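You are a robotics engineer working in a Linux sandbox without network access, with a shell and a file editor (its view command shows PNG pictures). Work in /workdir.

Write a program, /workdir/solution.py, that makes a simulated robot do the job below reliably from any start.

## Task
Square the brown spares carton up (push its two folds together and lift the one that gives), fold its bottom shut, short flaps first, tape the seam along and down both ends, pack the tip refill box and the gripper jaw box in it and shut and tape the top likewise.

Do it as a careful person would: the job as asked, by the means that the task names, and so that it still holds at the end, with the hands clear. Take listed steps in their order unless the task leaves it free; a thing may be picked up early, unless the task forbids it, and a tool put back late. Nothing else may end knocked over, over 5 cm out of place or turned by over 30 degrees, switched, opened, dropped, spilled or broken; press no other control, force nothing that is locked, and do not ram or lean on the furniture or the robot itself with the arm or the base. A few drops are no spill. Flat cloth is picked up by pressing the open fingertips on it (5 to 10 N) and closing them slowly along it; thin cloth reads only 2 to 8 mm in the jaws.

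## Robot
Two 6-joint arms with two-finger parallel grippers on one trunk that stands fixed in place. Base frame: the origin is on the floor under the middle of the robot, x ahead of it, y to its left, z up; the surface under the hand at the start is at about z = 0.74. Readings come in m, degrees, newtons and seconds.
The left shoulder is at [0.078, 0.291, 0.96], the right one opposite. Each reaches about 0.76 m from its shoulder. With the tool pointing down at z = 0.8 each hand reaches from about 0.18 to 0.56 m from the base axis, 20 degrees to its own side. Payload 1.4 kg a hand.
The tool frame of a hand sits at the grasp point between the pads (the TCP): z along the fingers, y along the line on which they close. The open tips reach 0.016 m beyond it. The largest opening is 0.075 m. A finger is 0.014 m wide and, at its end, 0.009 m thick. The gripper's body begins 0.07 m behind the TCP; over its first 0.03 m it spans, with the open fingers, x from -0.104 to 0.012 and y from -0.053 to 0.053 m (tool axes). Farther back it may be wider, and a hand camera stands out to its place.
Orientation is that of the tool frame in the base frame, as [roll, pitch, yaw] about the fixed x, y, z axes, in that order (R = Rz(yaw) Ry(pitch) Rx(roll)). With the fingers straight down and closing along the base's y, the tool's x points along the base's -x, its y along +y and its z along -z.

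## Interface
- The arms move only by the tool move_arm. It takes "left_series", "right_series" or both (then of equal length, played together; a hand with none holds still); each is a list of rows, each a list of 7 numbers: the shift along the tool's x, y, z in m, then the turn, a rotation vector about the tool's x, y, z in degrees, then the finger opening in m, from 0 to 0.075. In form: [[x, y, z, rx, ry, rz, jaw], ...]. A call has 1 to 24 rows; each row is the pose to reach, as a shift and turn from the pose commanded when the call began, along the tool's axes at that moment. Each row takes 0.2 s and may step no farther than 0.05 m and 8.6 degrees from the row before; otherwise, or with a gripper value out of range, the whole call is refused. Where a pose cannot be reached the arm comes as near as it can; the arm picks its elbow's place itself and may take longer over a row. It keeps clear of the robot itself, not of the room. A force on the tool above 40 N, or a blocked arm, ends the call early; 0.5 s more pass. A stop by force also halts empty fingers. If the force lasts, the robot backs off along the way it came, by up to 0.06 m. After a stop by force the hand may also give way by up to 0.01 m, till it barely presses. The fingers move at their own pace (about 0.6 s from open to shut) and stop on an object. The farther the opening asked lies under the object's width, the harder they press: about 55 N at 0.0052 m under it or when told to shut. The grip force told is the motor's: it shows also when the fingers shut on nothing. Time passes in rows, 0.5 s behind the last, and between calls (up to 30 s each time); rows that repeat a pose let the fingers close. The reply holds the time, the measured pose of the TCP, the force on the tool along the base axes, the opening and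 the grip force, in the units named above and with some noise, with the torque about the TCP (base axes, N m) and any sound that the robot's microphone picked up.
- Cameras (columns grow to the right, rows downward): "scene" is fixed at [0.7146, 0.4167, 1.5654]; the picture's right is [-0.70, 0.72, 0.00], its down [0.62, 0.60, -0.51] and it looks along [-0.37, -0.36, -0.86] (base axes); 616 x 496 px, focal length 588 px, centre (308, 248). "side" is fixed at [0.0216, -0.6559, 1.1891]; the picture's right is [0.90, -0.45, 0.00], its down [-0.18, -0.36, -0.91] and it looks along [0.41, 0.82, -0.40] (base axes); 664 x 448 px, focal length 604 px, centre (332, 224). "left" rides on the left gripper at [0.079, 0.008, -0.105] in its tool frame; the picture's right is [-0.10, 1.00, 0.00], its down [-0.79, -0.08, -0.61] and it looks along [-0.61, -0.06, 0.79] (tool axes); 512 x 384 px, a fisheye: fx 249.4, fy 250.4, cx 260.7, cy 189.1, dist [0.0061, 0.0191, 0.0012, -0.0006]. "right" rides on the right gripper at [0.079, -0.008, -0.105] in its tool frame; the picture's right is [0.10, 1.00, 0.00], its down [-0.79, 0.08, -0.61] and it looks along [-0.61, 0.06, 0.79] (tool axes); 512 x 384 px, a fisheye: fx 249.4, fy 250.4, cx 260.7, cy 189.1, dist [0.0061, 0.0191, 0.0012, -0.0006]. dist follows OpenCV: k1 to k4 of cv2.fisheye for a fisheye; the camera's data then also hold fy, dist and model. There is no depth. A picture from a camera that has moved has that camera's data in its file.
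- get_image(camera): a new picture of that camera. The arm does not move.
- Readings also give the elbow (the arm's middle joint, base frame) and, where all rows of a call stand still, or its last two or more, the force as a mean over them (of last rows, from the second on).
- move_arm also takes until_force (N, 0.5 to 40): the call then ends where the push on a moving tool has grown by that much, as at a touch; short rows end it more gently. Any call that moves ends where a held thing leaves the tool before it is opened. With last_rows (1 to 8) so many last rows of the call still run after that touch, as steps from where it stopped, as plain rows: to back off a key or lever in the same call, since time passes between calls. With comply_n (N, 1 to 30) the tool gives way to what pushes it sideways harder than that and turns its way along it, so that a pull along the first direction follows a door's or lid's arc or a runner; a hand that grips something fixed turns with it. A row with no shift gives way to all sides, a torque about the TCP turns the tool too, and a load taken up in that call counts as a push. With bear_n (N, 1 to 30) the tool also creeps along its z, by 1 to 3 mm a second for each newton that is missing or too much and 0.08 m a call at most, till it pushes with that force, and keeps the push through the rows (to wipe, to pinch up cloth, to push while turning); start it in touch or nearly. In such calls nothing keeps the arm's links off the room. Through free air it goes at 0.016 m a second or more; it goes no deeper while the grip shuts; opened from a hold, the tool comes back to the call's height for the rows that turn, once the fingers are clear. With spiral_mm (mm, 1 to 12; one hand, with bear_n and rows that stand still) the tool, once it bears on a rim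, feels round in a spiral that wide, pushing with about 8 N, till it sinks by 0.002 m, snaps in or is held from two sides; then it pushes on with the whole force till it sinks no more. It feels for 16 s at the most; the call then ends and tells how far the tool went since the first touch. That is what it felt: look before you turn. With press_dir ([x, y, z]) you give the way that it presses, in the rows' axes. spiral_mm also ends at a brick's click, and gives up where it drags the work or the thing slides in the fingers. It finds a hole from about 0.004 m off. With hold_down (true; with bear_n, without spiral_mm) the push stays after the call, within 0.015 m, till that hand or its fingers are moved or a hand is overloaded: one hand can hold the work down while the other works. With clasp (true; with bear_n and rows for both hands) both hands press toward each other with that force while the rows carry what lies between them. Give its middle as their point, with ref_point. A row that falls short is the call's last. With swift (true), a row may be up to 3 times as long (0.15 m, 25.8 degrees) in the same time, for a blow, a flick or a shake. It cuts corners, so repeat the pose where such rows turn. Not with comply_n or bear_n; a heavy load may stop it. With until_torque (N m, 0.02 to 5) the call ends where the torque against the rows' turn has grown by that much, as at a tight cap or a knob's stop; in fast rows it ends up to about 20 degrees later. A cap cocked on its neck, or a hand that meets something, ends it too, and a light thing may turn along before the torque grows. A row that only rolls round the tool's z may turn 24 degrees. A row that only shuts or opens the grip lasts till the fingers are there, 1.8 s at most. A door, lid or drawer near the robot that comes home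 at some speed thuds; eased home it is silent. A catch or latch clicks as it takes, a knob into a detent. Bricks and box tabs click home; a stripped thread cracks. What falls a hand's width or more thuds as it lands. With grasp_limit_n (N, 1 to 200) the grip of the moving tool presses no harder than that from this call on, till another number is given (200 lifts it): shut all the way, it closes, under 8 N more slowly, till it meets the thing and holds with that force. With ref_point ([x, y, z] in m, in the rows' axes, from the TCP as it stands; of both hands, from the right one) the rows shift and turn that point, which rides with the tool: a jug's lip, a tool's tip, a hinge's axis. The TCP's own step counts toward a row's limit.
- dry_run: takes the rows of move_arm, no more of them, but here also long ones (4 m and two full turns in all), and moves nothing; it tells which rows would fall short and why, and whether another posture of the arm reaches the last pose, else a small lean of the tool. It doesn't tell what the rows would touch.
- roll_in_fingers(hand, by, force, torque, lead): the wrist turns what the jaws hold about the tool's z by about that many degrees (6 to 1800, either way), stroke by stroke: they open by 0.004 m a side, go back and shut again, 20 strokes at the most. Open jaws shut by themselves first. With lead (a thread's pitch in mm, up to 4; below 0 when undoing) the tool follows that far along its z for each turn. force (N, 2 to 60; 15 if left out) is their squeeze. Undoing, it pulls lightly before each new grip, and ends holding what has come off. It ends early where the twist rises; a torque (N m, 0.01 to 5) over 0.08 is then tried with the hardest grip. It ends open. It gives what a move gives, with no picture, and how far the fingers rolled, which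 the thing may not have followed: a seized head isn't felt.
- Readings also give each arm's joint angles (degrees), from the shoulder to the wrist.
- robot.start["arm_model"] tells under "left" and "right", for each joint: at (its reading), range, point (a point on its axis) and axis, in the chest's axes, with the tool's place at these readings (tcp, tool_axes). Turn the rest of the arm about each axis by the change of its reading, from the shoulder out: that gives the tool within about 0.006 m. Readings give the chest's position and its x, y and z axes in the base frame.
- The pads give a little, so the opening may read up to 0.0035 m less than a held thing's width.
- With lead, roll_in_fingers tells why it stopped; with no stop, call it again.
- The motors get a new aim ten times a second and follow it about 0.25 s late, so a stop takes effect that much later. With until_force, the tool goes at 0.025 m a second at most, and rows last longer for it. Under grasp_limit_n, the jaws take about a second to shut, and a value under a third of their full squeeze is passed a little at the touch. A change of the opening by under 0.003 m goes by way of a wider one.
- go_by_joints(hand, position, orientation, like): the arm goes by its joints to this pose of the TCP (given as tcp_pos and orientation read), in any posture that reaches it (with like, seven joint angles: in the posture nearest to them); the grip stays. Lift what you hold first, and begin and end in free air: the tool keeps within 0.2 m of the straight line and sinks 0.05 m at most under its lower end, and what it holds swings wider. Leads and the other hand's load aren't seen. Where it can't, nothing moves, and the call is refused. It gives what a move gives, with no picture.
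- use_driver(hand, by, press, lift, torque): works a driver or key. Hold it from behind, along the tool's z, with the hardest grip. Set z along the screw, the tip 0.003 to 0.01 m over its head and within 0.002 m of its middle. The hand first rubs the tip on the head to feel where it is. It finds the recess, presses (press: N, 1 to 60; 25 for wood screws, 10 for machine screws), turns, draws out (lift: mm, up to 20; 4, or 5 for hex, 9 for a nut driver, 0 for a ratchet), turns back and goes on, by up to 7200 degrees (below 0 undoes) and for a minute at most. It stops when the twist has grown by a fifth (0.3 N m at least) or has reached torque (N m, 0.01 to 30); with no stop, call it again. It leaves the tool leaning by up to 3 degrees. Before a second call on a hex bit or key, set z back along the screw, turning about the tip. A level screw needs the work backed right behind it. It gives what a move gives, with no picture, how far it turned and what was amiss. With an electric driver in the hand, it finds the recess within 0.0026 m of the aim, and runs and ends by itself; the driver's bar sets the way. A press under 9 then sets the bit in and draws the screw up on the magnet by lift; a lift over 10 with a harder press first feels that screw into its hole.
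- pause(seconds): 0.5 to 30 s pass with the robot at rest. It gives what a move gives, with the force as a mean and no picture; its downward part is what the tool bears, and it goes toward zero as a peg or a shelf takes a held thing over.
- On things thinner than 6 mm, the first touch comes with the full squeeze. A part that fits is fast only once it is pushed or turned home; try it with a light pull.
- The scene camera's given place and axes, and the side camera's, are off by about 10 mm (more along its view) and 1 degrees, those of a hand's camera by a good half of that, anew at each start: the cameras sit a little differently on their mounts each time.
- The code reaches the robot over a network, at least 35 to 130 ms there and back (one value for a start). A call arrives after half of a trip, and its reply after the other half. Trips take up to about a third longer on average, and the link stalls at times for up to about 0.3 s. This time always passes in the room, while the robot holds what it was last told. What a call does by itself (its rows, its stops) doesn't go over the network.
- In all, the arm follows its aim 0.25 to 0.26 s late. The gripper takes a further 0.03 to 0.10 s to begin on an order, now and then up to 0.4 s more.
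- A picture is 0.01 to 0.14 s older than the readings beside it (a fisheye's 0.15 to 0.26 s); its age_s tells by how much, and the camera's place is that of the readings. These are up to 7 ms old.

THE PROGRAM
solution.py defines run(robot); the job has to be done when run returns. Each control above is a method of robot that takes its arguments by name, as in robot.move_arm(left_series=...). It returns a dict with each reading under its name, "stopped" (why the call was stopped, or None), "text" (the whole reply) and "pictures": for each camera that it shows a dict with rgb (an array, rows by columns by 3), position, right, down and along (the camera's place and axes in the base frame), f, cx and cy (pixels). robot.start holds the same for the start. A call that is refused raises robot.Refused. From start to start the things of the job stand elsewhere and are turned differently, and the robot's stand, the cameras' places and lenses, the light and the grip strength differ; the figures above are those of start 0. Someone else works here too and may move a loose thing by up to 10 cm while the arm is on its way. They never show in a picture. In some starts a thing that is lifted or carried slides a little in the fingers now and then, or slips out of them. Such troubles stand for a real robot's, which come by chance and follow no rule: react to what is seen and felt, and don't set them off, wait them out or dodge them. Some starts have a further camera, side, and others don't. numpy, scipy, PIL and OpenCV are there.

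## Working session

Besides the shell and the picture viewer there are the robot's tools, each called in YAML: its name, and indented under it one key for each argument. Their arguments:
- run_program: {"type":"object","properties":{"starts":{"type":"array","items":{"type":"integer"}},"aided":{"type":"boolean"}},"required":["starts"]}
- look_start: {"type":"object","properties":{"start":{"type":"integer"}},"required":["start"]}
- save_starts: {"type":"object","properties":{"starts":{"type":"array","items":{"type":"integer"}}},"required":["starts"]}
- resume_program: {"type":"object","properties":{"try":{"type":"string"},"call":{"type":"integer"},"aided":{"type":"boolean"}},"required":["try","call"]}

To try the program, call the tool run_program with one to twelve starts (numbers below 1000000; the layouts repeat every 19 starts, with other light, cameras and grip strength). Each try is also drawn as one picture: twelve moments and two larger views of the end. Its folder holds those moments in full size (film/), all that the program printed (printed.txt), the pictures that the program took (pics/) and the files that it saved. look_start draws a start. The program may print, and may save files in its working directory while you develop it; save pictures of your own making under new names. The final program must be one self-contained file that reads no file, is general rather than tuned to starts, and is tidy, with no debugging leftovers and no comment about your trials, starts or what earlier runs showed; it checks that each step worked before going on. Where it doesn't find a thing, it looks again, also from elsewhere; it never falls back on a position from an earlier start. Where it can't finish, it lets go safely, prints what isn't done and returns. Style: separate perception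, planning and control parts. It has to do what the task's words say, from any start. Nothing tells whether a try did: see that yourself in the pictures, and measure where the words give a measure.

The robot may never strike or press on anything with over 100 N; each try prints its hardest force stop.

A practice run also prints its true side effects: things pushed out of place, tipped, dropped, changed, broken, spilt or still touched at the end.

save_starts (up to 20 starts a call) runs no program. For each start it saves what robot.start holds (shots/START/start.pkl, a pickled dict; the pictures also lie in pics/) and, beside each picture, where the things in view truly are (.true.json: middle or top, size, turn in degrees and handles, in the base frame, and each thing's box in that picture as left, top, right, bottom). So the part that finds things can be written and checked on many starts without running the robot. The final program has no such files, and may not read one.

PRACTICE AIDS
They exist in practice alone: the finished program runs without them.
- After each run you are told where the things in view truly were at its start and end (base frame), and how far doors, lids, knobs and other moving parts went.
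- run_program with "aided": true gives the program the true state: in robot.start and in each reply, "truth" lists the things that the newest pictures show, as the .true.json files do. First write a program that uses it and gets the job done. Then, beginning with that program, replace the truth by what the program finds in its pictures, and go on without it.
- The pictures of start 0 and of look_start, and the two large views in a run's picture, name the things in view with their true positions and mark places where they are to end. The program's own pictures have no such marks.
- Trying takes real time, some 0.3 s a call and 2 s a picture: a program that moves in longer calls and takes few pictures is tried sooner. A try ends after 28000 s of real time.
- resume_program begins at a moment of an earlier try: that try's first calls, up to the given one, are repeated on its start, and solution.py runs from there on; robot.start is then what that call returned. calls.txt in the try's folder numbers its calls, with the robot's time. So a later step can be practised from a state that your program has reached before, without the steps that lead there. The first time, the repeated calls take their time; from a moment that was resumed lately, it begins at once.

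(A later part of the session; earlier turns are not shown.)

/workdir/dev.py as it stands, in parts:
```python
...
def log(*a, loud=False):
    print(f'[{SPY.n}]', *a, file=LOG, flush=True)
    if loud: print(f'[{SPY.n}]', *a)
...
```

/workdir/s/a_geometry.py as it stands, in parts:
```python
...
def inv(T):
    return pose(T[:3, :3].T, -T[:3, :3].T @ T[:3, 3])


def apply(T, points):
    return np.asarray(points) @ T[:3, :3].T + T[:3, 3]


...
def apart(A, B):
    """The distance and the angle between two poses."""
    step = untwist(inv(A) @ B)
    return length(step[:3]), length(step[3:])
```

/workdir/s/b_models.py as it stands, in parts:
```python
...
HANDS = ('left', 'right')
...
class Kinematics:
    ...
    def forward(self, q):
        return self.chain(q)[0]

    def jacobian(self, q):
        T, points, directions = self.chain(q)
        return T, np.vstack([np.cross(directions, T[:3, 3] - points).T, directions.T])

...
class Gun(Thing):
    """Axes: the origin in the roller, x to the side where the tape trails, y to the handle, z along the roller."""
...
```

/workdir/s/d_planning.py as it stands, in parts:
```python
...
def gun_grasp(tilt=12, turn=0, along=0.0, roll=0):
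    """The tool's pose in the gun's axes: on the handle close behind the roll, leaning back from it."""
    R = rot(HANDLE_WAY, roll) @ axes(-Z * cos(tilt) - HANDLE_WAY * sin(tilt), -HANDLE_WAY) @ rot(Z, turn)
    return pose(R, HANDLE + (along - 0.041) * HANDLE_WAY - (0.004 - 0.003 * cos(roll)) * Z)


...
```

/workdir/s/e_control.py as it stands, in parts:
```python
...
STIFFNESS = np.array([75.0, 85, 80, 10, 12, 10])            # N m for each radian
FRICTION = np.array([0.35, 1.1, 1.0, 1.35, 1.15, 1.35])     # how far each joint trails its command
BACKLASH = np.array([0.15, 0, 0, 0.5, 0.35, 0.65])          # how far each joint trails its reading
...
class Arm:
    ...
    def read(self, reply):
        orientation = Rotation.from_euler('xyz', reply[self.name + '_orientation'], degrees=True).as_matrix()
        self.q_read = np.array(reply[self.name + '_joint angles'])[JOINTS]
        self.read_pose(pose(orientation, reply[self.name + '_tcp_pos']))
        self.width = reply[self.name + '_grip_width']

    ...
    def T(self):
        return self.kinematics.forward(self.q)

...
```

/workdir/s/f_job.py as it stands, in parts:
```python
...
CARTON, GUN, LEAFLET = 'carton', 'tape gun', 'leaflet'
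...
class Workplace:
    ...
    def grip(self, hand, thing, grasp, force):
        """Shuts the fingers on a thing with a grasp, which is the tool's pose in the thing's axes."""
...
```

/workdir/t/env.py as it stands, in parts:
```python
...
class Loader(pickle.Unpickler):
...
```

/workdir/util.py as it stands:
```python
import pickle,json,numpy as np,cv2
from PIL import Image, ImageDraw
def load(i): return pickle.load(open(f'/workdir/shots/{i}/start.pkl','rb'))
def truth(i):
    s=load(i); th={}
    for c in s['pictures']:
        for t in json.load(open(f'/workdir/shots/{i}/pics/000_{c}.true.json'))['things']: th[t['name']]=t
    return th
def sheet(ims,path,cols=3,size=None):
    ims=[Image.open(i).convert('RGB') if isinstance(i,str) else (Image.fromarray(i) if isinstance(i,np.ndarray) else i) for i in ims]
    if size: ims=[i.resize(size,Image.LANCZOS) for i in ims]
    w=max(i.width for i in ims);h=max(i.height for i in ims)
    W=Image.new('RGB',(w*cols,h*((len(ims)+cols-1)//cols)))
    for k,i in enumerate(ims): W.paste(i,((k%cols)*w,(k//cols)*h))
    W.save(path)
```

```bash
cd /workdir; export OMP_NUM_THREADS=1; cat > t/q32.py <<'E'
exec(open('t/env.py').read())
import collections
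R=collections.defaultdict(list)
for run in sorted(glob.glob('runs/073*')+glob.glob('runs/077*')):
    M=Loader(open(run+'/moves.pkl','rb')).load(); c=[l for l in open(run+'/log.txt') if 'calib ' in l][-1]
    offs=dict(zip(HANDS,[np.array(x.split(),float) for x in re.findall(r'\[([^\]]*)\]',c)[1:3]]))
    for m in M:
        if m['n']<70: continue
        k=K[m['h']]; w=m['wrench']; T=k.forward(m['aim'])
        if m['load']==GUN:
            lever=apply(T@inv(gun_grasp()),Gun().grip.balance)-T[:3,3]; w=w+np.r_[Z,np.cross(lever,Z)]*4.3
        lead=np.degrees(k.jacobian(m['aim'])[1].T@w/STIFFNESS)+(FRICTION+BACKLASH)*m['ways']+m['trim']
        qr=m['q']-offs[m['h']]+BACKLASH*m['ways']; qc=m['aim']-offs[m['h']]+lead
        d,a=apart(k.forward(qr),k.forward(qc))
        R[m['h'][0],m['w'].split('<')[0].split(':')[0]+'<'+m['w'].split('<')[-1].split(':')[0],m['load']].append((round(1000*d),round(a,1),round(abs(qc-qr).max(),1)))
        if run.endswith(('40','41')) and m['load']==GUN and m['w'].startswith(('go','appr','tape:630')) : print(run[-2:],m['n'],m['w'][:12],round(1000*d),round(a,1),qc-qr)
for k,v in sorted(R.items(),key=lambda kv:-max(kv[1])[0])[:14]:
    v=np.array(v); print(k,len(v),'max',v.max(0),'med',np.median(v,0))
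E
python3 t/q32.py
```

```text
40 299 go:145<tape: 42 8.6 [ 0.1 -0.3 -2.7 -5.7 -1.9  0.5]
40 300 tape:630<clo 38 8.6 [ 0.1 -2.   0.3 -6.6 -1.6 -0.1]
40 303 approach:303 45 10.0 [-0.4 -2.6 -0.5 -5.2 -1.5 -1.9]
40 304 approach:303 37 7.4 [ 0.  -1.5 -1.3 -4.3 -0.8 -0.4]
40 311 go:145<tape: 34 6.9 [ 0.  -1.5 -1.2 -3.8 -0.9 -0.4]
40 317 go:145<tape: 34 6.8 [ 0.  -1.5 -1.2 -3.8 -0.9 -0.3]
40 324 go:145<tape: 48 8.5 [ 0.3 -3.4 -0.1 -5.2 -0.3  0.2]
40 325 tape:630<clo 51 9.2 [ 0.3 -3.6 -0.3 -5.2 -0.4 -0.1]
40 328 approach:303 33 6.5 [ 0.  -1.5 -1.2 -3.6 -1.  -0.2]
40 336 go:145<tape: 26 6.1 [ 0.1 -0.1 -1.1 -5.  -0.3  0.1]
40 337 tape:630<clo 48 8.9 [ 0.1 -3.5  0.2 -5.5 -0.8 -0. ]
40 340 approach:303 48 9.2 [-0.4 -3.1 -0.7 -4.5 -1.7 -1.2]
40 341 approach:303 51 7.9 [-0.6 -3.  -2.3 -1.8 -1.8 -1. ]
40 342 approach:303 53 8.2 [-0.5 -3.  -2.6 -1.9 -1.7 -0.9]
40 372 go:145<put:1 19 6.0 [ 0.6  0.3 -0.5 -2.7  5.2  1. ]
40 394 go:145<put:1 10 3.0 [ 0.4 -1.7  0.3 -0.6  1.9  1.2]
40 685 go:145<tape: 41 8.2 [ 0.1 -0.1 -2.7 -5.8 -1.6  0.7]
40 686 tape:630<clo 21 6.4 [ 0.1 -0.4  0.6 -6.5 -1.4  0.2]
40 689 approach:303 23 6.2 [-0.4 -0.5  0.2 -6.  -1.4  0.3]
40 690 approach:303 18 3.7 [-0.6 -0.5 -0.5 -2.5  0.3  0. ]
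40 691 approach:303 34 5.8 [-0.5 -0.5 -2.6 -2.7 -0.1  0.1]
40 719 go:145<put:1 16 5.5 [ 0.7  0.1  0.  -3.   4.6  1.3]
41 131 go:145<put:1 24 6.2 [-0.1 -2.2  0.3 -2.3  4.6 -0.7]
41 343 go:145<tape: 38 8.2 [ 0.2 -0.7 -1.6 -6.1 -1.7  0.6]
41 344 tape:630<clo 38 8.2 [ 0.2 -2.4  0.7 -6.4 -1.5  0.1]
41 348 approach:303 38 5.9 [-0.3 -3.  -0.1 -2.8  0.4  0.1]
41 349 approach:303 43 6.3 [-0.3 -3.6 -0.1 -2.7  0.2  0.1]
41 350 approach:303 47 7.1 [-0.3 -3.8 -0.1 -3.2 -0.2  0.1]
41 380 go:145<put:1 18 5.2 [-0.2 -0.3 -0.  -2.1  4.7 -0.7]
41 671 go:145<tape: 37 7.3 [ 0.  -1.5 -1.3 -4.2 -0.8 -0.3]
41 678 go:145<tape: 29 6.8 [ 0.3 -0.5 -0.7 -5.8  0.2  0.3]
41 679 tape:630<clo 26 6.3 [ 0.3 -0.3 -0.5 -5.5  0.2  0.1]
41 714 go:145<put:1 12 3.5 [ 0.4  0.  -1.2  0.8  3.5  0.6]
('l', 'push_folds<square_up', None) 243 max [124.   27.6  22.5] med [22.   5.7  4.7]
('r', 'push_folds<square_up', None) 307 max [87.  19.2 19.2] med [20.   2.4  2.2]
('l', 'tape<close_end', None) 238 max [83.  15.1  9.3] med [9.  2.2 1.8]
('r', 'tape<close_end', 'tape gun') 357 max [63.  12.3  8.1] med [34.   6.8  5.4]
('r', 'put<stow_gun', 'tape gun') 138 max [63.  11.2 10.3] med [19.   4.8  4.2]
('r', 'release<leave', None) 118 max [56.  10.   6.7] med [6.  1.1 1.1]
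('r', 'bend_front_flap<fold_flaps', None) 181 max [56.  10.1  5.1] med [13.   1.8  1.4]
('r', 'go<tape', 'tape gun') 39 max [56.  10.4  7. ] med [39.   8.   5.5]
('r', 'approach<tape', 'tape gun') 76 max [56.  10.1  6.2] med [35.5  7.1  3.3]
('l', 'bend_back_flap<fold_flaps', None) 93 max [54.   9.4  3.9] med [16.   1.8  1.7]
('l', 'fold_short_flaps<fold_flaps', None) 93 max [51.  11.4  6.1] med [11.   1.3  1.9]
('r', 'release<draw_out', None) 16 max [50.   4.5  5.4] med [14.   1.4  1.4]
('r', 'pack<pack', 'gripper jaw box') 68 max [49.   3.4  7.5] med [9.  1.4 1.4]
('r', 'carry<bring', None) 160 max [46.   8.9  7.3] med [12.   2.2  2.3]
```

```bash
cd /workdir; cat build.sh; cat tmp/x.py; wc -l s/*; cat s/f_job.py | head -c 29000
```

```text
#!/bin/bash
# ./build.sh [dev files...] -> solution.py
cd /workdir; cat s/[a-z]_*.py "$@" > solution.py
if [ -n "$1" ]; then echo "JOB0 = $(cat s/[a-e]_*.py | wc -l)" >> solution.py; fi
INTS=16
_ll=last_lean
def last_lean(arm,rim):
    r=_ll(arm,rim); log('lean',r,loud=True); return r if SPY.job.packed or SPY.job.poor_strips else 41
_cs=colour_share
def colour_share(*a):
    r=_cs(*a); log('cling',round(r,2)); return r
   110 s/a_geometry.py
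   345 s/b_models.py
   583 s/c_perception.py
   437 s/d_planning.py
   222 s/e_control.py
   827 s/f_job.py
  2524 total


# ======================================================================================================
# The job
# ======================================================================================================

CARTON, GUN, LEAFLET = 'carton', 'tape gun', 'leaflet'
REFILLS, JAWS = 'tip refill box', 'gripper jaw box'
WHOLE_TABLE = ((0.18, 0.9), (-0.7, 0.7))
HAUNTS = {CARTON: (WHOLE_TABLE, 60), LEAFLET: (((0.58, 0.85), (-0.3, 0.3)), 30)}    # where to search, and how far turned


class Failed(Exception):
    """The job can't be finished."""


def near(T, place, shift=0.025, turn=7):
    return length((T - place)[:2, 3]) < shift and abs(wrapped(yaw_of(T) - yaw_of(place))) < turn


class Workplace:
    """Keeps track of the things on the table by looking, and picks and places them."""

    def __init__(self, robot):
        self.rig = Rig(robot)
        self.arms = self.rig.arms
        self.cameras = Cameras(robot, self.arms)
        self.things, self.doubts, self.alarms, self.homes, self.unseen = {}, {}, {}, {}, UNSEEN

    # -------------------------------------------------------------------------------------- knowing

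    def others(self, *names):
        """All things but the named ones, where they are now."""
        for arm in self.arms.values():
            if arm.load:
                self.things[arm.load.name] = self.things[arm.load.name].at(arm.T @ inv(arm.load.grasp), resting=False)
        return [thing for name, thing in self.things.items() if name not in names]

    def space(self, *names):
        """What the arms have to keep off; the named things and those in the hands don't count."""
        held = [arm.load.name for arm in self.arms.values() if arm.load]
        return Space(self.unseen + solids_of(self.others(*names, *held)))

    def expect(self, *guesses):
        """Notes how a thing may end up, the likeliest way first."""
        self.doubts[guesses[0].name] = [*guesses, self.things[guesses[0].name]]
        self.things[guesses[0].name] = guesses[0]

    def view(self, spots, choice=0, bearings=None):
        """Pictures from the scene camera and from the hands, each at a viewpoint for its spot."""
        space, aims = self.space(), {hand: at_rest(hand).T for hand in HANDS}
        for hand, spot in spots.items():
            other = self.arms[OTHER[hand]]
            other_arm = other.spheres(other.kinematics.solve(aims[other.name], RELAXED)[0], whole=True)
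            views = viewpoints(self.arms[hand], np.asarray(spot), space, other_arm, self.cameras.mounts['scene'][:3, 3], bearings)
            if views:
                aims[hand] = views[choice % len(views)]
        self.rig.travel(space, **aims)
        return [self.cameras.take(name) for name in ('scene', *spots)]

    def find(self, name, hands=HANDS, pictures=()):
        """Looks for a thing from more and more viewpoints, where it is expected and else all over the table."""
        guesses, pictures = self.doubts.get(name, [self.things[name]]), list(pictures)
        thing, verdict = guesses[0], 'hidden'
        for choice in range(4):
            if choice or not pictures:
                wide = Y * 0.12 * max(choice - 1, 0) * (verdict != 'glimpsed')
                pictures += self.view({hand: thing.middle() + SIDE[hand] * wide for hand in hands}, choice)
            thing, verdict = locate(pictures, guesses, self.others(name), *HAUNTS.get(name, [WHOLE_TABLE]))
            if verdict == 'seen':
                self.doubts.pop(name, None)
                self.things[name] = thing
                return thing
        raise Failed(f'the {name} is nowhere to be seen')

    def confirm(self, name, leeway=0.012):
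        """Makes sure, from where the cameras stand, that a thing hasn't moved.

        If it seems gone from a place where it seemed gone before and then was found, they merely see it badly.
        """
        thing, alarm = self.things[name], self.alarms.pop(name, None)
        seen, verdict = locate([self.cameras.take(camera) for camera in ('scene', *HANDS)], [thing], self.others(name))
        self.things[name] = seen
        if verdict == 'lost' and not (alarm is not None and near(thing.T, alarm, leeway)):
            self.alarms[name] = thing.T
        if name in self.alarms or not near(seen.T, thing.T, leeway):
            self.expect(seen)
            raise Interrupted(f'the {name} has moved')
        return seen

    def calibrate(self):
        """Finds the carton, and learns from it how the arms and the cameras differ from what they read."""
        self.things.setdefault(CARTON, Carton().laid(FLAT_PLACE, 2))
        self.find(CARTON, pictures=[self.cameras.take(name) for name in ('scene', *HANDS)])
        carton, space, sightings = self.find(CARTON), self.space(), []
        scene_camera = self.cameras.mounts['scene'][:3, 3]
        self.rig.travel(space, *(out_of_sight(arm, scene_camera, carton, space) for arm in self.arms.values()))
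        scene = sight(self.cameras.take('scene'), carton, 'scene')
        for hand, arm in self.arms.items():
            self.rig.travel(space, **{OTHER[hand]: at_rest(OTHER[hand])})
            pictures = []
            for T in calibration_poses(arm, self.arms[OTHER[hand]], carton.T[:3, 3], space):
                self.rig.travel(space, **{hand: Aim(T, jaw=JAW_OPEN)})
                pictures.append(self.cameras.take(hand))
                sightings.append(sight(pictures[-1], carton, hand, arm.q))
                scene = scene or sight(self.cameras.take('scene'), carton, 'scene')
            sightings.append(self.cameras.sight_fingers(hand, pictures))
        if apart(self.find(CARTON).T, carton.T)[0] > 0.008:
            raise Interrupted('the carton has moved')
        sightings = [seen for seen in [*sightings, scene] if seen]
        sighted = [seen.camera for seen in sightings]
        if min(map(sighted.count, HANDS)) < 6:
            raise Interrupted('the hands saw too little of the carton')
        offsets, mounts, self.things[CARTON] = calibrate(
            {hand: arm.kinematics for hand, arm in self.arms.items()}, self.cameras.mounts, sightings, carton)
        self.cameras.adopt(mounts, sighted)
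        for hand, arm in self.arms.items():
            arm.set_offsets(offsets[hand])

    def survey(self):
        """Finds the other things."""
        pictures = []
        for x, y in ((0.4, 0.42), (0.6, 0.18)):
            pictures += self.view({hand: (x, y * SIDE[hand], TABLE) for hand in HANDS})
        for thing, x, y in ((leaflet(), 0.7, 0), (Gun(), 0.35, -0.4),
                            (Box(REFILLS, (0.135, 0.052, 0.042), 'yellow'), 0.5, 0.3),
                            (Box(JAWS, (0.125, 0.05, 0.036), 'blue'), 0.5, -0.3)):
            self.things[thing.name] = thing.at(shifted(thing.T, [x, y, 0]))
            try:
                self.find(thing.name, pictures=pictures)
            except Failed:
                del self.things[thing.name]
                if thing.name != LEAFLET:
                    raise
        self.unseen = []

    # -------------------------------------------------------------------------------------- handling

    def hand_for(self, name):
        holders = [hand for hand, arm in self.arms.items() if arm.load and arm.load.name == name]
        return holders[0] if holders else 'left' if name != GUN and self.things[name].T[1, 3] > 0 else 'right'

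    def go(self, hand, aim):
        """Takes one hand somewhere through free air, and the other out of its way."""
        self.rig.travel(self.space(), **{OTHER[hand]: at_rest(OTHER[hand]), hand: aim})

    def grip(self, hand, thing, grasp, force):
        """Shuts the fingers on a thing with a grasp, which is the tool's pose in the thing's axes."""
        arm, rig = self.arms[hand], self.rig
        self.things[thing.name] = thing
        self.go(hand, Aim(shifted(thing.T @ grasp, 0.06 * Z), jaw=thing.grip.width + 0.028))
        T = self.confirm(thing.name, 0.015).T @ grasp
        self.expect(self.things[thing.name])
        rig.move(**{hand: [shifted(T, 0.04 * Z), T]}, speed=0.07)
        if arm.error()[2] > 0.008:
            raise Interrupted(f'the fingers met the {thing.name}')
        rig.settle(hand)
        rig.move(**{hand: Aim(jaw=0)}, rows=8, grasp_limit_n=force)
        if abs(arm.width - thing.grip.width) > 0.007:
            raise Interrupted(f'the grasp of the {thing.name} failed')

    def pick(self, hand, thing, grasp):
        arm = self.arms[hand]
        self.grip(hand, thing, grasp, thing.grip.force)
        arm.load = Load(thing.name, grasp, thing.grip, self.things[thing.name])
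        self.homes.setdefault(thing.name, arm.load.origin)
        self.rig.move(**{hand: shifted(arm.aim, 0.05 * Z)}, speed=0.1)
        del self.doubts[thing.name]

    def measure_grasp(self, hand):
        """Looks at what a hand holds, which may have slid in the fingers."""
        arm, mount = self.arms[hand], self.cameras.mounts[hand]
        grasp = seen_grasp(self.cameras.take(hand), mount, self.things[arm.load.name], arm.load.grasp)
        arm.load = arm.load._replace(grasp=grasp)
        return grasp

    def release(self, hand, jaw):
        arm = self.arms[hand]
        arm.load = None
        self.rig.move(**{hand: Aim()})
        self.rig.move(**{hand: Aim(jaw=jaw)}, rows=5, grasp_limit_n=200)

    def put(self, hand, thing):
        """Sets what a hand holds down on the table as this thing lies."""
        arm, rig = self.arms[hand], self.rig
        T = thing.T @ arm.load.grasp
        self.go(hand, shifted(T, 0.05 * Z))
        rig.move(**{hand: shifted(T, 0.015 * Z)}, speed=0.08)
        rig.settle(hand)
        rig.move(**{hand: T}, speed=0.03)
        self.leave(hand, thing)

    def leave(self, hand, thing):
        """Lets go of a thing that rests on the table, and looks how it lies."""
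        self.expect(thing)
        self.release(hand, thing.grip.width + 0.025)
        self.rig.move(**{hand: shifted(self.arms[hand].aim, 0.08 * Z)}, speed=0.1)
        self.find(thing.name, [hand], [self.cameras.take(name) for name in ('scene', hand)])

    def laid(self, thing, grasp):
        """Where a thing that is held with a grasp is best laid: the gun as it first lay, or where it can be swung over."""
        if not isinstance(thing, Gun):
            return thing
        return self.homes.get(GUN, thing) if grasp[2, 2] < 0 else thing.at(SWINGING_PLACE, resting=True)

    def free_place(self, hand, thing, grasp, taken, suits=lambda place: True, most_turn=180):
        """The nearest place for a thing that is clear of the polygons taken and of the other things; if can be, one that suits."""
        space, nearest = self.space(thing.name), None
        taken = taken + [(footprint(other), 0.02) for other in self.others(thing.name)]
        for place in parking_places(thing, taken, min(most_turn, thing.period / 2)):
            if grasp_comfort(self.arms[hand], place, grasp, space) > 8:
                if suits(place):
                    return place
                nearest = nearest or place
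        if nearest is None:
            raise Failed(f'there is no room for the {thing.name}')
        return nearest

    def shift(self, name, taken, suits=lambda place: True):
        """Sets a thing elsewhere."""
        hand, space = self.hand_for(name), self.space(name)
        choices = [(cost + 15 * (grasp_comfort(self.arms[hand], self.laid(thing, grasp), grasp, space) < 8), thing, grasp)
                   for cost, thing, grasp in moving_grasps(self.things[name])]
        ease, thing, grasp = best_grasp(self.arms[hand], choices, space)
        if ease < -10:
            raise Failed(f'the {name} is out of reach')
        place = self.free_place(hand, self.laid(thing, grasp), grasp, taken, suits)
        self.pick(hand, thing, grasp)
        self.put(hand, place)

    def put_back(self, hand, taken=()):
        """Sets what a hand holds down near where it was taken."""
        load = self.arms[hand].load
        if load:
            self.put(hand, self.free_place(hand, self.laid(load.origin, load.grasp), load.grasp, list(taken)))

    def back_off(self):
        """Takes the pressure off and draws the hands back from what they touch; notes what has slipped from them."""
        self.rig.pause(1)
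        for hand, arm in self.arms.items():
            if arm.load and arm.width < arm.load.grip.width / 2:
                self.others()
                self.expect(*self.things[arm.load.name].fallen())
                arm.load = None
            if not arm.load and arm.jaw < arm.width - 0.002:
                self.release(hand, arm.width + 0.015)
        self.rig.move(Aim(), Aim(), speed=0.08)
        for hand, arm in self.arms.items():
            if self.space().gaps(arm.spheres(arm.q)).min() < 0.025:
                self.retreat(hand)

    def retreat(self, hand):
        """Draws a hand up and back along its fingers or, where the robot itself is in the way, up and ahead."""
        arm = self.arms[hand]
        for way in (-arm.aim[:3, 2], X):
            with suppress(Interrupted):
                return self.rig.move(**{hand: shifted(arm.aim, 0.03 * (Z + way))}, speed=0.08)

    def look_after(self, name, hands):
        """Finds out what became of a thing that was being handled."""
        self.find(name, hands)

    def attempt(self, step, tries=8):
        """Does a step. Where it is interrupted, it backs off, looks anew and goes on from what it sees."""
        for number in range(tries):
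            try:
                if number:
                    self.back_off()
                    for name in list(self.doubts):
                        self.look_after(name, [hand for hand, arm in self.arms.items() if not arm.load])
                return step()
            except Interrupted as interruption:
                reason = interruption
        raise Failed(reason)


class Job(Workplace):
    """The steps of the job. Each begins from what was last seen, so that it can be done again."""

    def __init__(self, robot):
        super().__init__(robot)
        self.pushes, self.strip_laid, self.poor_strips, self.packed = 0, False, 0, []

    @property
    def carton(self):
        return self.things[CARTON]

    def steps(self):
        return [('find the carton', self.calibrate), ('find the other things', self.survey),
                ('square the carton up', self.square_up), ('stand it on its top', lambda: self.stand(1)),
                ('fold its bottom shut and tape it', self.close_end), ('turn the carton over', self.turn_over),
                (f'pack the {REFILLS}', lambda: self.pack(REFILLS, -0.025, -0.018, 6)),
                ('push it to one side', self.push_aside),
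                (f'pack the {JAWS}', lambda: self.pack(JAWS, -0.02, 0.025, -11)),
                ('fold the top shut and tape it', self.close_end), ('take the hands away', self.withdraw)]

    def approach(self, left, right):
        """Takes the hands, emptied, next to the carton and makes sure that it is still there."""
        for hand, aim in zip(HANDS, (left, right)):
            if aim is not None:
                self.put_back(hand, [(WORK_AREA, 0)])
        self.rig.travel(self.space(), left, right)
        self.rig.settle(*HANDS)
        self.confirm(CARTON)

    def view_ends(self, choice=0):
        """Low, close pictures of both ends of the standing carton."""
        spots = {hand: apply(self.carton.rim(), [-SIDE[hand] * LONG / 2, 0, -0.02]) for hand in HANDS}
        return self.view(spots, choice, CLOSE_BEARINGS)

    def withdraw(self):
        self.rig.travel(self.space(), *map(at_rest, HANDS))

    # -------------------------------------------------------------------------------------- squaring up

    def make_room(self, *more):
        """Sets aside what lies where the hands and the carton will pass."""
        taken = [(WORK_AREA, 0), *more]
        for name in (REFILLS, JAWS, GUN):
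            if name in self.things and not self.arms[self.hand_for(name)].load and any(
                    clearance(footprint(self.things[name]), polygon) < gap - 0.012 for polygon, gap in taken):
                self.shift(name, taken)

    def square_up(self):
        self.make_room((footprint(self.carton, self.carton.laid(FLAT_PLACE, 2)), 0.03))
        for _ in range(3):
            if self.carton.angles['wall'] < 10 and not near(self.carton.footing(), FLAT_PLACE, 0.018, 5):
                self.drag()
        if self.carton.angles['wall'] < 70:
            self.push_folds()
        if self.carton.angles['wall'] < 70:
            raise Interrupted('the carton did not open')

    def drag(self):
        """Slides the flat carton to where both hands reach its folds."""
        start, rig = self.carton.footing(), self.rig
        across = max((0, -0.03, 0.03, -0.06, -0.09), key=lambda across: min(15, *(
            comfort(self.arms[hand], [dragging(footing, 0.03, 0, across)[k].T for footing in (start, FLAT_PLACE)], Space([]))
            for k, hand in enumerate(HANDS))))
        self.approach(*dragging(start, 0.04, 0, across))
        self.expect(self.carton.laid(FLAT_PLACE, 2))
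        rig.move_both([dragging(start, 0.012, press, across) for press in (0, 6)], speed=0.05)
        straight = pose(start[:3, :3], (start + FLAT_PLACE)[:3, 3] / 2)
        goal = shifted(FLAT_PLACE, 0.012 * unit((FLAT_PLACE - start)[:3, 3]))
        rig.move_both([dragging(footing, 0.012, 6, across) for footing in (straight, goal)], speed=0.05)
        rig.move_both([dragging(goal, height, 0, across) for height in (0.012, 0.06)], speed=0.08)
        self.find(CARTON)

    def push_folds(self):
        """Pushes the two folds together, lifts the right one, and takes it past square so that it springs back square.

        The fingers lean so that, resting on the table, their inner edges meet the folds at their hinges.
        """
        footing, wall, rig = self.carton.footing(), self.carton.angles['wall'], self.rig
        u, (left_tilt, right_tilt) = footing[:3, 0], ((12, 30), (10, 33), (11, 31))[self.pushes % 3]
        fold = {'left': np.array([-LONG / 2, 0.004]), 'right': np.array([LONG / 2, 0.004]) + WIDE * np.array(
            [cos(wall), sin(wall)])}

        def left(along=0.0, height=0.0, force=NONE, tilt=left_tilt):
            height += 2 * FINGER_THICK * (sin(tilt) - sin(left_tilt))
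            return Aim(edge_on(footing, 'left', *(fold['left'] + (along, height)), tilt), force, 0)

        def right(along=0.0, height=0.0, force=NONE):
            return Aim(edge_on(footing, 'right', *(fold['right'] + (along, height)), right_tilt), force, 0)

        def corner(angle, push, press):
            along = fold['left'][0] + LONG + WIDE * cos(angle)
            return Aim(edge_on(footing, 'right', along, 0.003 + WIDE * sin(angle), 29), -push * u - press * Z)

        def reached(axis, tilt=left_tilt):
            return [apply(arm.T - aim.T, FINGER_END * Z) @ axis for arm, aim in zip(self.arms.values(), (left(tilt=tilt), right()))]

        def note(index, axis, tilt=left_tilt):
            for hand, step in zip(HANDS, reached(axis, tilt)):
                fold[hand][index] += step

        self.approach(left(-0.02, 0.03, tilt=37 * (wall > 10)), right(0.014, 0.03))
        self.expect(*(self.carton.laid(footing, angle) for angle in (85, 60, 40, 20, 2)))
        self.pushes += 1
        if wall < 10:
            rig.move(left(-0.012, 0.012, tilt=0), right(0.009, 0.012), speed=0.08)
            rig.move(left(-0.012, 0, -4 * Z, 0), right(0.009, 0, -4 * Z), speed=0.04, hold=1)
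            note(1, Z, tilt=0)
            for height in (0.002, 0.0035, 0.005):
                rig.move([left(-0.012, height, tilt=0), left(reached(u)[1] + 0.003, height, 4 * u, 0)], speed=0.025, hold=1)
                if np.subtract(*reached(u, tilt=0)) > -0.006:
                    break
            if not -0.006 < np.subtract(*reached(u, tilt=0)) < 0.012:
                raise Interrupted('the fingers missed the folds')
            note(0, u, tilt=0)
            rig.move([left(force=2 * u - 7 * Z), left(force=8 * u - 4 * Z)],
                     [right(force=-2 * u - 7 * Z), right(force=-8 * u - 4 * Z)], hold=1)
            note(0, u)
            note(1, Z)
            for push in (8, 16, 20, 24, 26, 29, 32)[:4 + self.pushes]:
                rig.move(left(force=push * u - (2 + 0.1 * push) * Z), right(-0.0013, 0.03, 0.5 * Z - push * u), speed=0.04, hold=2)
                if np.subtract(*reached(u)) > 0.05:
                    raise Interrupted('a finger slipped off its fold')
                if reached(Z)[1] > 0.046:
                    break
        else:
            rig.move([left(-0.02, tilt=30), left(force=-2 * Z, tilt=30)], [right(0.014), right()], speed=0.04)
        for angle, tilt, push, press in ((30, 13, 6, -1), (45, 15, 5, 0), (65, 25, 5, 1), (85, 38, 5, 3), (100, 46, 4, 8)):
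            if angle > wall + 5:
                rig.move(left(force=(push - 1) * u - 2 * Z, tilt=max(tilt, 30 * (wall > 10))), corner(angle, push, press), speed=0.06)
                if length(self.arms['right'].error()) > 0.03:
                    raise Interrupted('the folds did not give')
        rig.move([left(-0.025, 0.015, tilt=46), left(-0.14, 0.08, tilt=38)])
        for angle, press in ((115, 7), (130, 5), (140, 5)):
            rig.move(right=corner(angle, 1, press), speed=0.05)
        rig.pause(3)
        for angle, press in ((115, 5), (90, 4)):
            rig.move(right=corner(angle, 0, press), speed=0.05)
        rig.move(right=shifted(self.arms['right'].aim, 0.03 * u + 0.04 * Z), speed=0.04)
        self.find(CARTON)

    # -------------------------------------------------------------------------------------- moving the carton

    def stand(self, upward):
        """Rolls the carton till its upper end points up (1) or down (-1)."""
        for _ in range(4):
            if self.carton.T[2, 2] * upward > 0.5:
                return
            standing = abs(self.carton.T[2, 2]) > 0.5
            if standing or not can_roll(self.arms, self.carton):
                self.bring(shifted(FOLDING_PLACE, 0.035 * X))
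            taped = self.carton.flap('front') > 80
            self.roll(shifted(FOLDING_PLACE, 0.045 * standing * X), 0.02 if taped and not standing else 0.01)
        raise Interrupted('the carton does not stand')

    def roll(self, goal, forward):
        aims, rolled = rolling(self.carton, goal, forward)
        rig = self.rig
        self.approach(*aims(0, 0.02, 0.025))
        self.expect(rolled, rolled.at(pose(rot(Y, 90) @ rolled.T[:3, :3], goal[:3, 3] + 0.15 * X)))
        rig.move(*aims(0, 0, 0.02))
        rig.settle(*HANDS)
        rig.move_both([aims(0, 0), aims(0, 0, squeeze=6)], speed=0.04)
        rig.move_both([aims(angle, 0.022, squeeze=6) for angle in range(0, 91, 15)], speed=0.08, turn=4)
        rig.move_both([aims(90, -0.002, squeeze=6), aims(90, 0)], speed=0.04)
        rig.move(*aims(90, 0, 0.022), speed=0.08)
        self.find(CARTON)

    def bring(self, place, *leeway):
        """Carries the carton to a place, in stages that the hands can follow."""
        for _ in range(5):
            if near(self.carton.T, place, *leeway):
                return
            start = level([*self.carton.T[:2, 3], TABLE], yaw_of(self.carton.T))
            shift, turn = apart(start, place)
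            self.carry(between(start, place, 1 / np.ceil(max(shift / 0.11, turn / 33))))
        raise Interrupted('the carton does not stay where it is put')

    def carry(self, goal):
        aims, rig = carrying(self.arms, self.carton, goal), self.rig
        self.approach(*aims(0, 0.02, 0.025))
        self.expect(self.carton.moved(goal))
        rig.move(*aims(0, 0, 0.02))
        rig.move_both([aims(0), aims(0, squeeze=5)], speed=0.04)
        rig.move_both([aims(share, 0.012, squeeze=5) for share in np.linspace(0, 1, 4)], speed=0.07, turn=3)
        rig.move_both([aims(1, -0.002, squeeze=5), aims(1)], speed=0.04)
        rig.move_both([aims(1, 0, 0.02), aims(1, 0.02, 0.025)], speed=0.1)
        self.find(CARTON)

    def swing(self, goal):
        """Slides the standing carton to a place by its upright back flap."""
        start, rig = self.carton.rim(), self.rig
        end = shifted(goal, (start[2, 3] - TABLE) * Z)
        self.approach(pinching(start, 'left', 0.05, 0.05), at_rest('right'))
        self.expect(self.carton.at(goal))
        rig.move(pinching(start, 'left', 0, 0.05), speed=0.08)
        rig.settle('left')
        rig.move(pinching(start, 'left', 0, 0), rows=5)
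        rig.move([pinching(between(start, end, k / 5), 'left', 0, 0) for k in range(1, 6)], speed=0.08, turn=4)
        rig.settle('left')
        rig.move(pinching(end, 'left', 0, 0.05), rows=4)
        rig.move(pinching(end, 'left', 0.05, 0.05))
        self.find(CARTON)

    def set_square(self):
        """Brings the carton before the robot. While both its ends are open, its walls give way easily."""
        for _ in range(3):
            if abs(self.carton.angles['wall'] - 90) < 4:
                return self.bring(FOLDING_PLACE)
            self.bring(FOLDING_PLACE, 0.05, 9)
            self.true_up(FOLDING_PLACE)
        raise Interrupted('the carton does not stay square')

    def true_up(self, goal):
        """Takes the open carton by its long flaps and slides it to a place with its walls square."""
        start, wall, rig = self.carton.rim(), self.carton.angles['wall'], self.rig
        end = shifted(goal, (start[2, 3] - TABLE) * Z)

        def aims(share, height, jaw):
            return [pinching(between(start, end, share), hand, height, jaw, wall + share * (91 - wall)) for hand in HANDS]

        self.approach(*aims(0, 0.05, 0.055))
        self.expect(self.carton.at(goal, angles={'wall': 90}))
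        rig.move(*aims(0, 0, 0.055), speed=0.08)
        rig.move(*aims(0, 0, 0), rows=5)
        rig.move_both([aims(share, 0.003, 0) for share in (0.3, 0.6, 1)], speed=0.06, turn=3)
        rig.move(*aims(1, 0, 0.05), rows=4)
        rig.move(*aims(1, 0.05, 0.05))
        self.find(CARTON)

    def turn_over(self):
        self.stand(-1)
        self.things[CARTON] = self.carton.renamed()

    # -------------------------------------------------------------------------------------- shutting an end

    def close_end(self):
        if not self.strip_laid:
            self.make_room()
            self.fold_flaps()
            self.tape()
        self.stow_gun()
        self.check_tape()

    def fold_flaps(self):
        if self.carton.flap('front') < 25 and min(map(self.carton.flap, HANDS)) < 70:
            self.set_square()
            self.fold_short_flaps()
        place = taping_place([self.things[LEAFLET]] if LEAFLET in self.things else [])
        for _ in range(3):
            if self.carton.flap('back') < 25 and not near(self.carton.T, place, 0.011, 3):
                self.swing(place)
        self.bring(place, 0.02, 5)
        if self.carton.flap('front') < 40:
            self.bend_front_flap()
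        if self.carton.flap('back') < 40:
            self.bend_back_flap()

    def fold_short_flaps(self):
        """Folds the short flaps far in, since they spring back by two fifths; boxes inside stop the left one early."""
        rim, rig = self.carton.rim(), self.rig
        first, last = (-32, {'left': 140, 'right': 165}) if self.packed else (-6, dict.fromkeys(HANDS, 165))

        def aims(angle, push=0, gap=0.0):
            return [on_short_flap(rim, hand, min(angle, last[hand]), push, gap) for hand in HANDS]

        self.approach(*aims(first, 0, 0.03))
        self.expect(self.carton)
        rig.move(*aims(first), speed=0.05)
        rig.move_both([aims(angle, 2) for angle in range(first + 15, 151, 15)] + [aims(160, 3), aims(165, 5)], speed=0.05)
        self.expect(self.carton.folded(**{hand: 0.59 * angle for hand, angle in last.items()}))
        rig.pause(5)
        rig.move_both([aims(120), aims(90), aims(70), aims(70, 0, 0.03)], speed=0.08)
        if min(map(self.find(CARTON, pictures=self.view_ends()).flap, HANDS)) < 70:
            raise Interrupted('a short flap is not folded')

    def bend_front_flap(self):
        """Folds the front flap down once, while the left hand steadies the carton and keeps the short flap under."""
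        rim, rig, first = self.carton.rim(), self.rig, self.carton.flap('front')
        angles = np.linspace(first, 88, 7)

        def steady(pull=0):
            return astride_back_flap(rim, 0.0475, 0.003, 0.053, pull)

        self.approach(astride_back_flap(rim, 0.058, 0.10, 0.065), on_long_flap(rim, 'front', first, gap=0.03))
        self.expect(self.carton.folded(front=51), self.carton.folded(front=25))
        rig.move(astride_back_flap(rim, 0.058, 0.003, 0.065), on_long_flap(rim, 'front', first, gap=0.02), speed=0.08)
        rig.settle(*HANDS)
        rig.move(steady(), on_long_flap(rim, 'front', first), speed=0.04)
        rig.move([steady(6 * cos(a)) for a in angles], [on_long_flap(rim, 'front', a, 6) for a in ang
```

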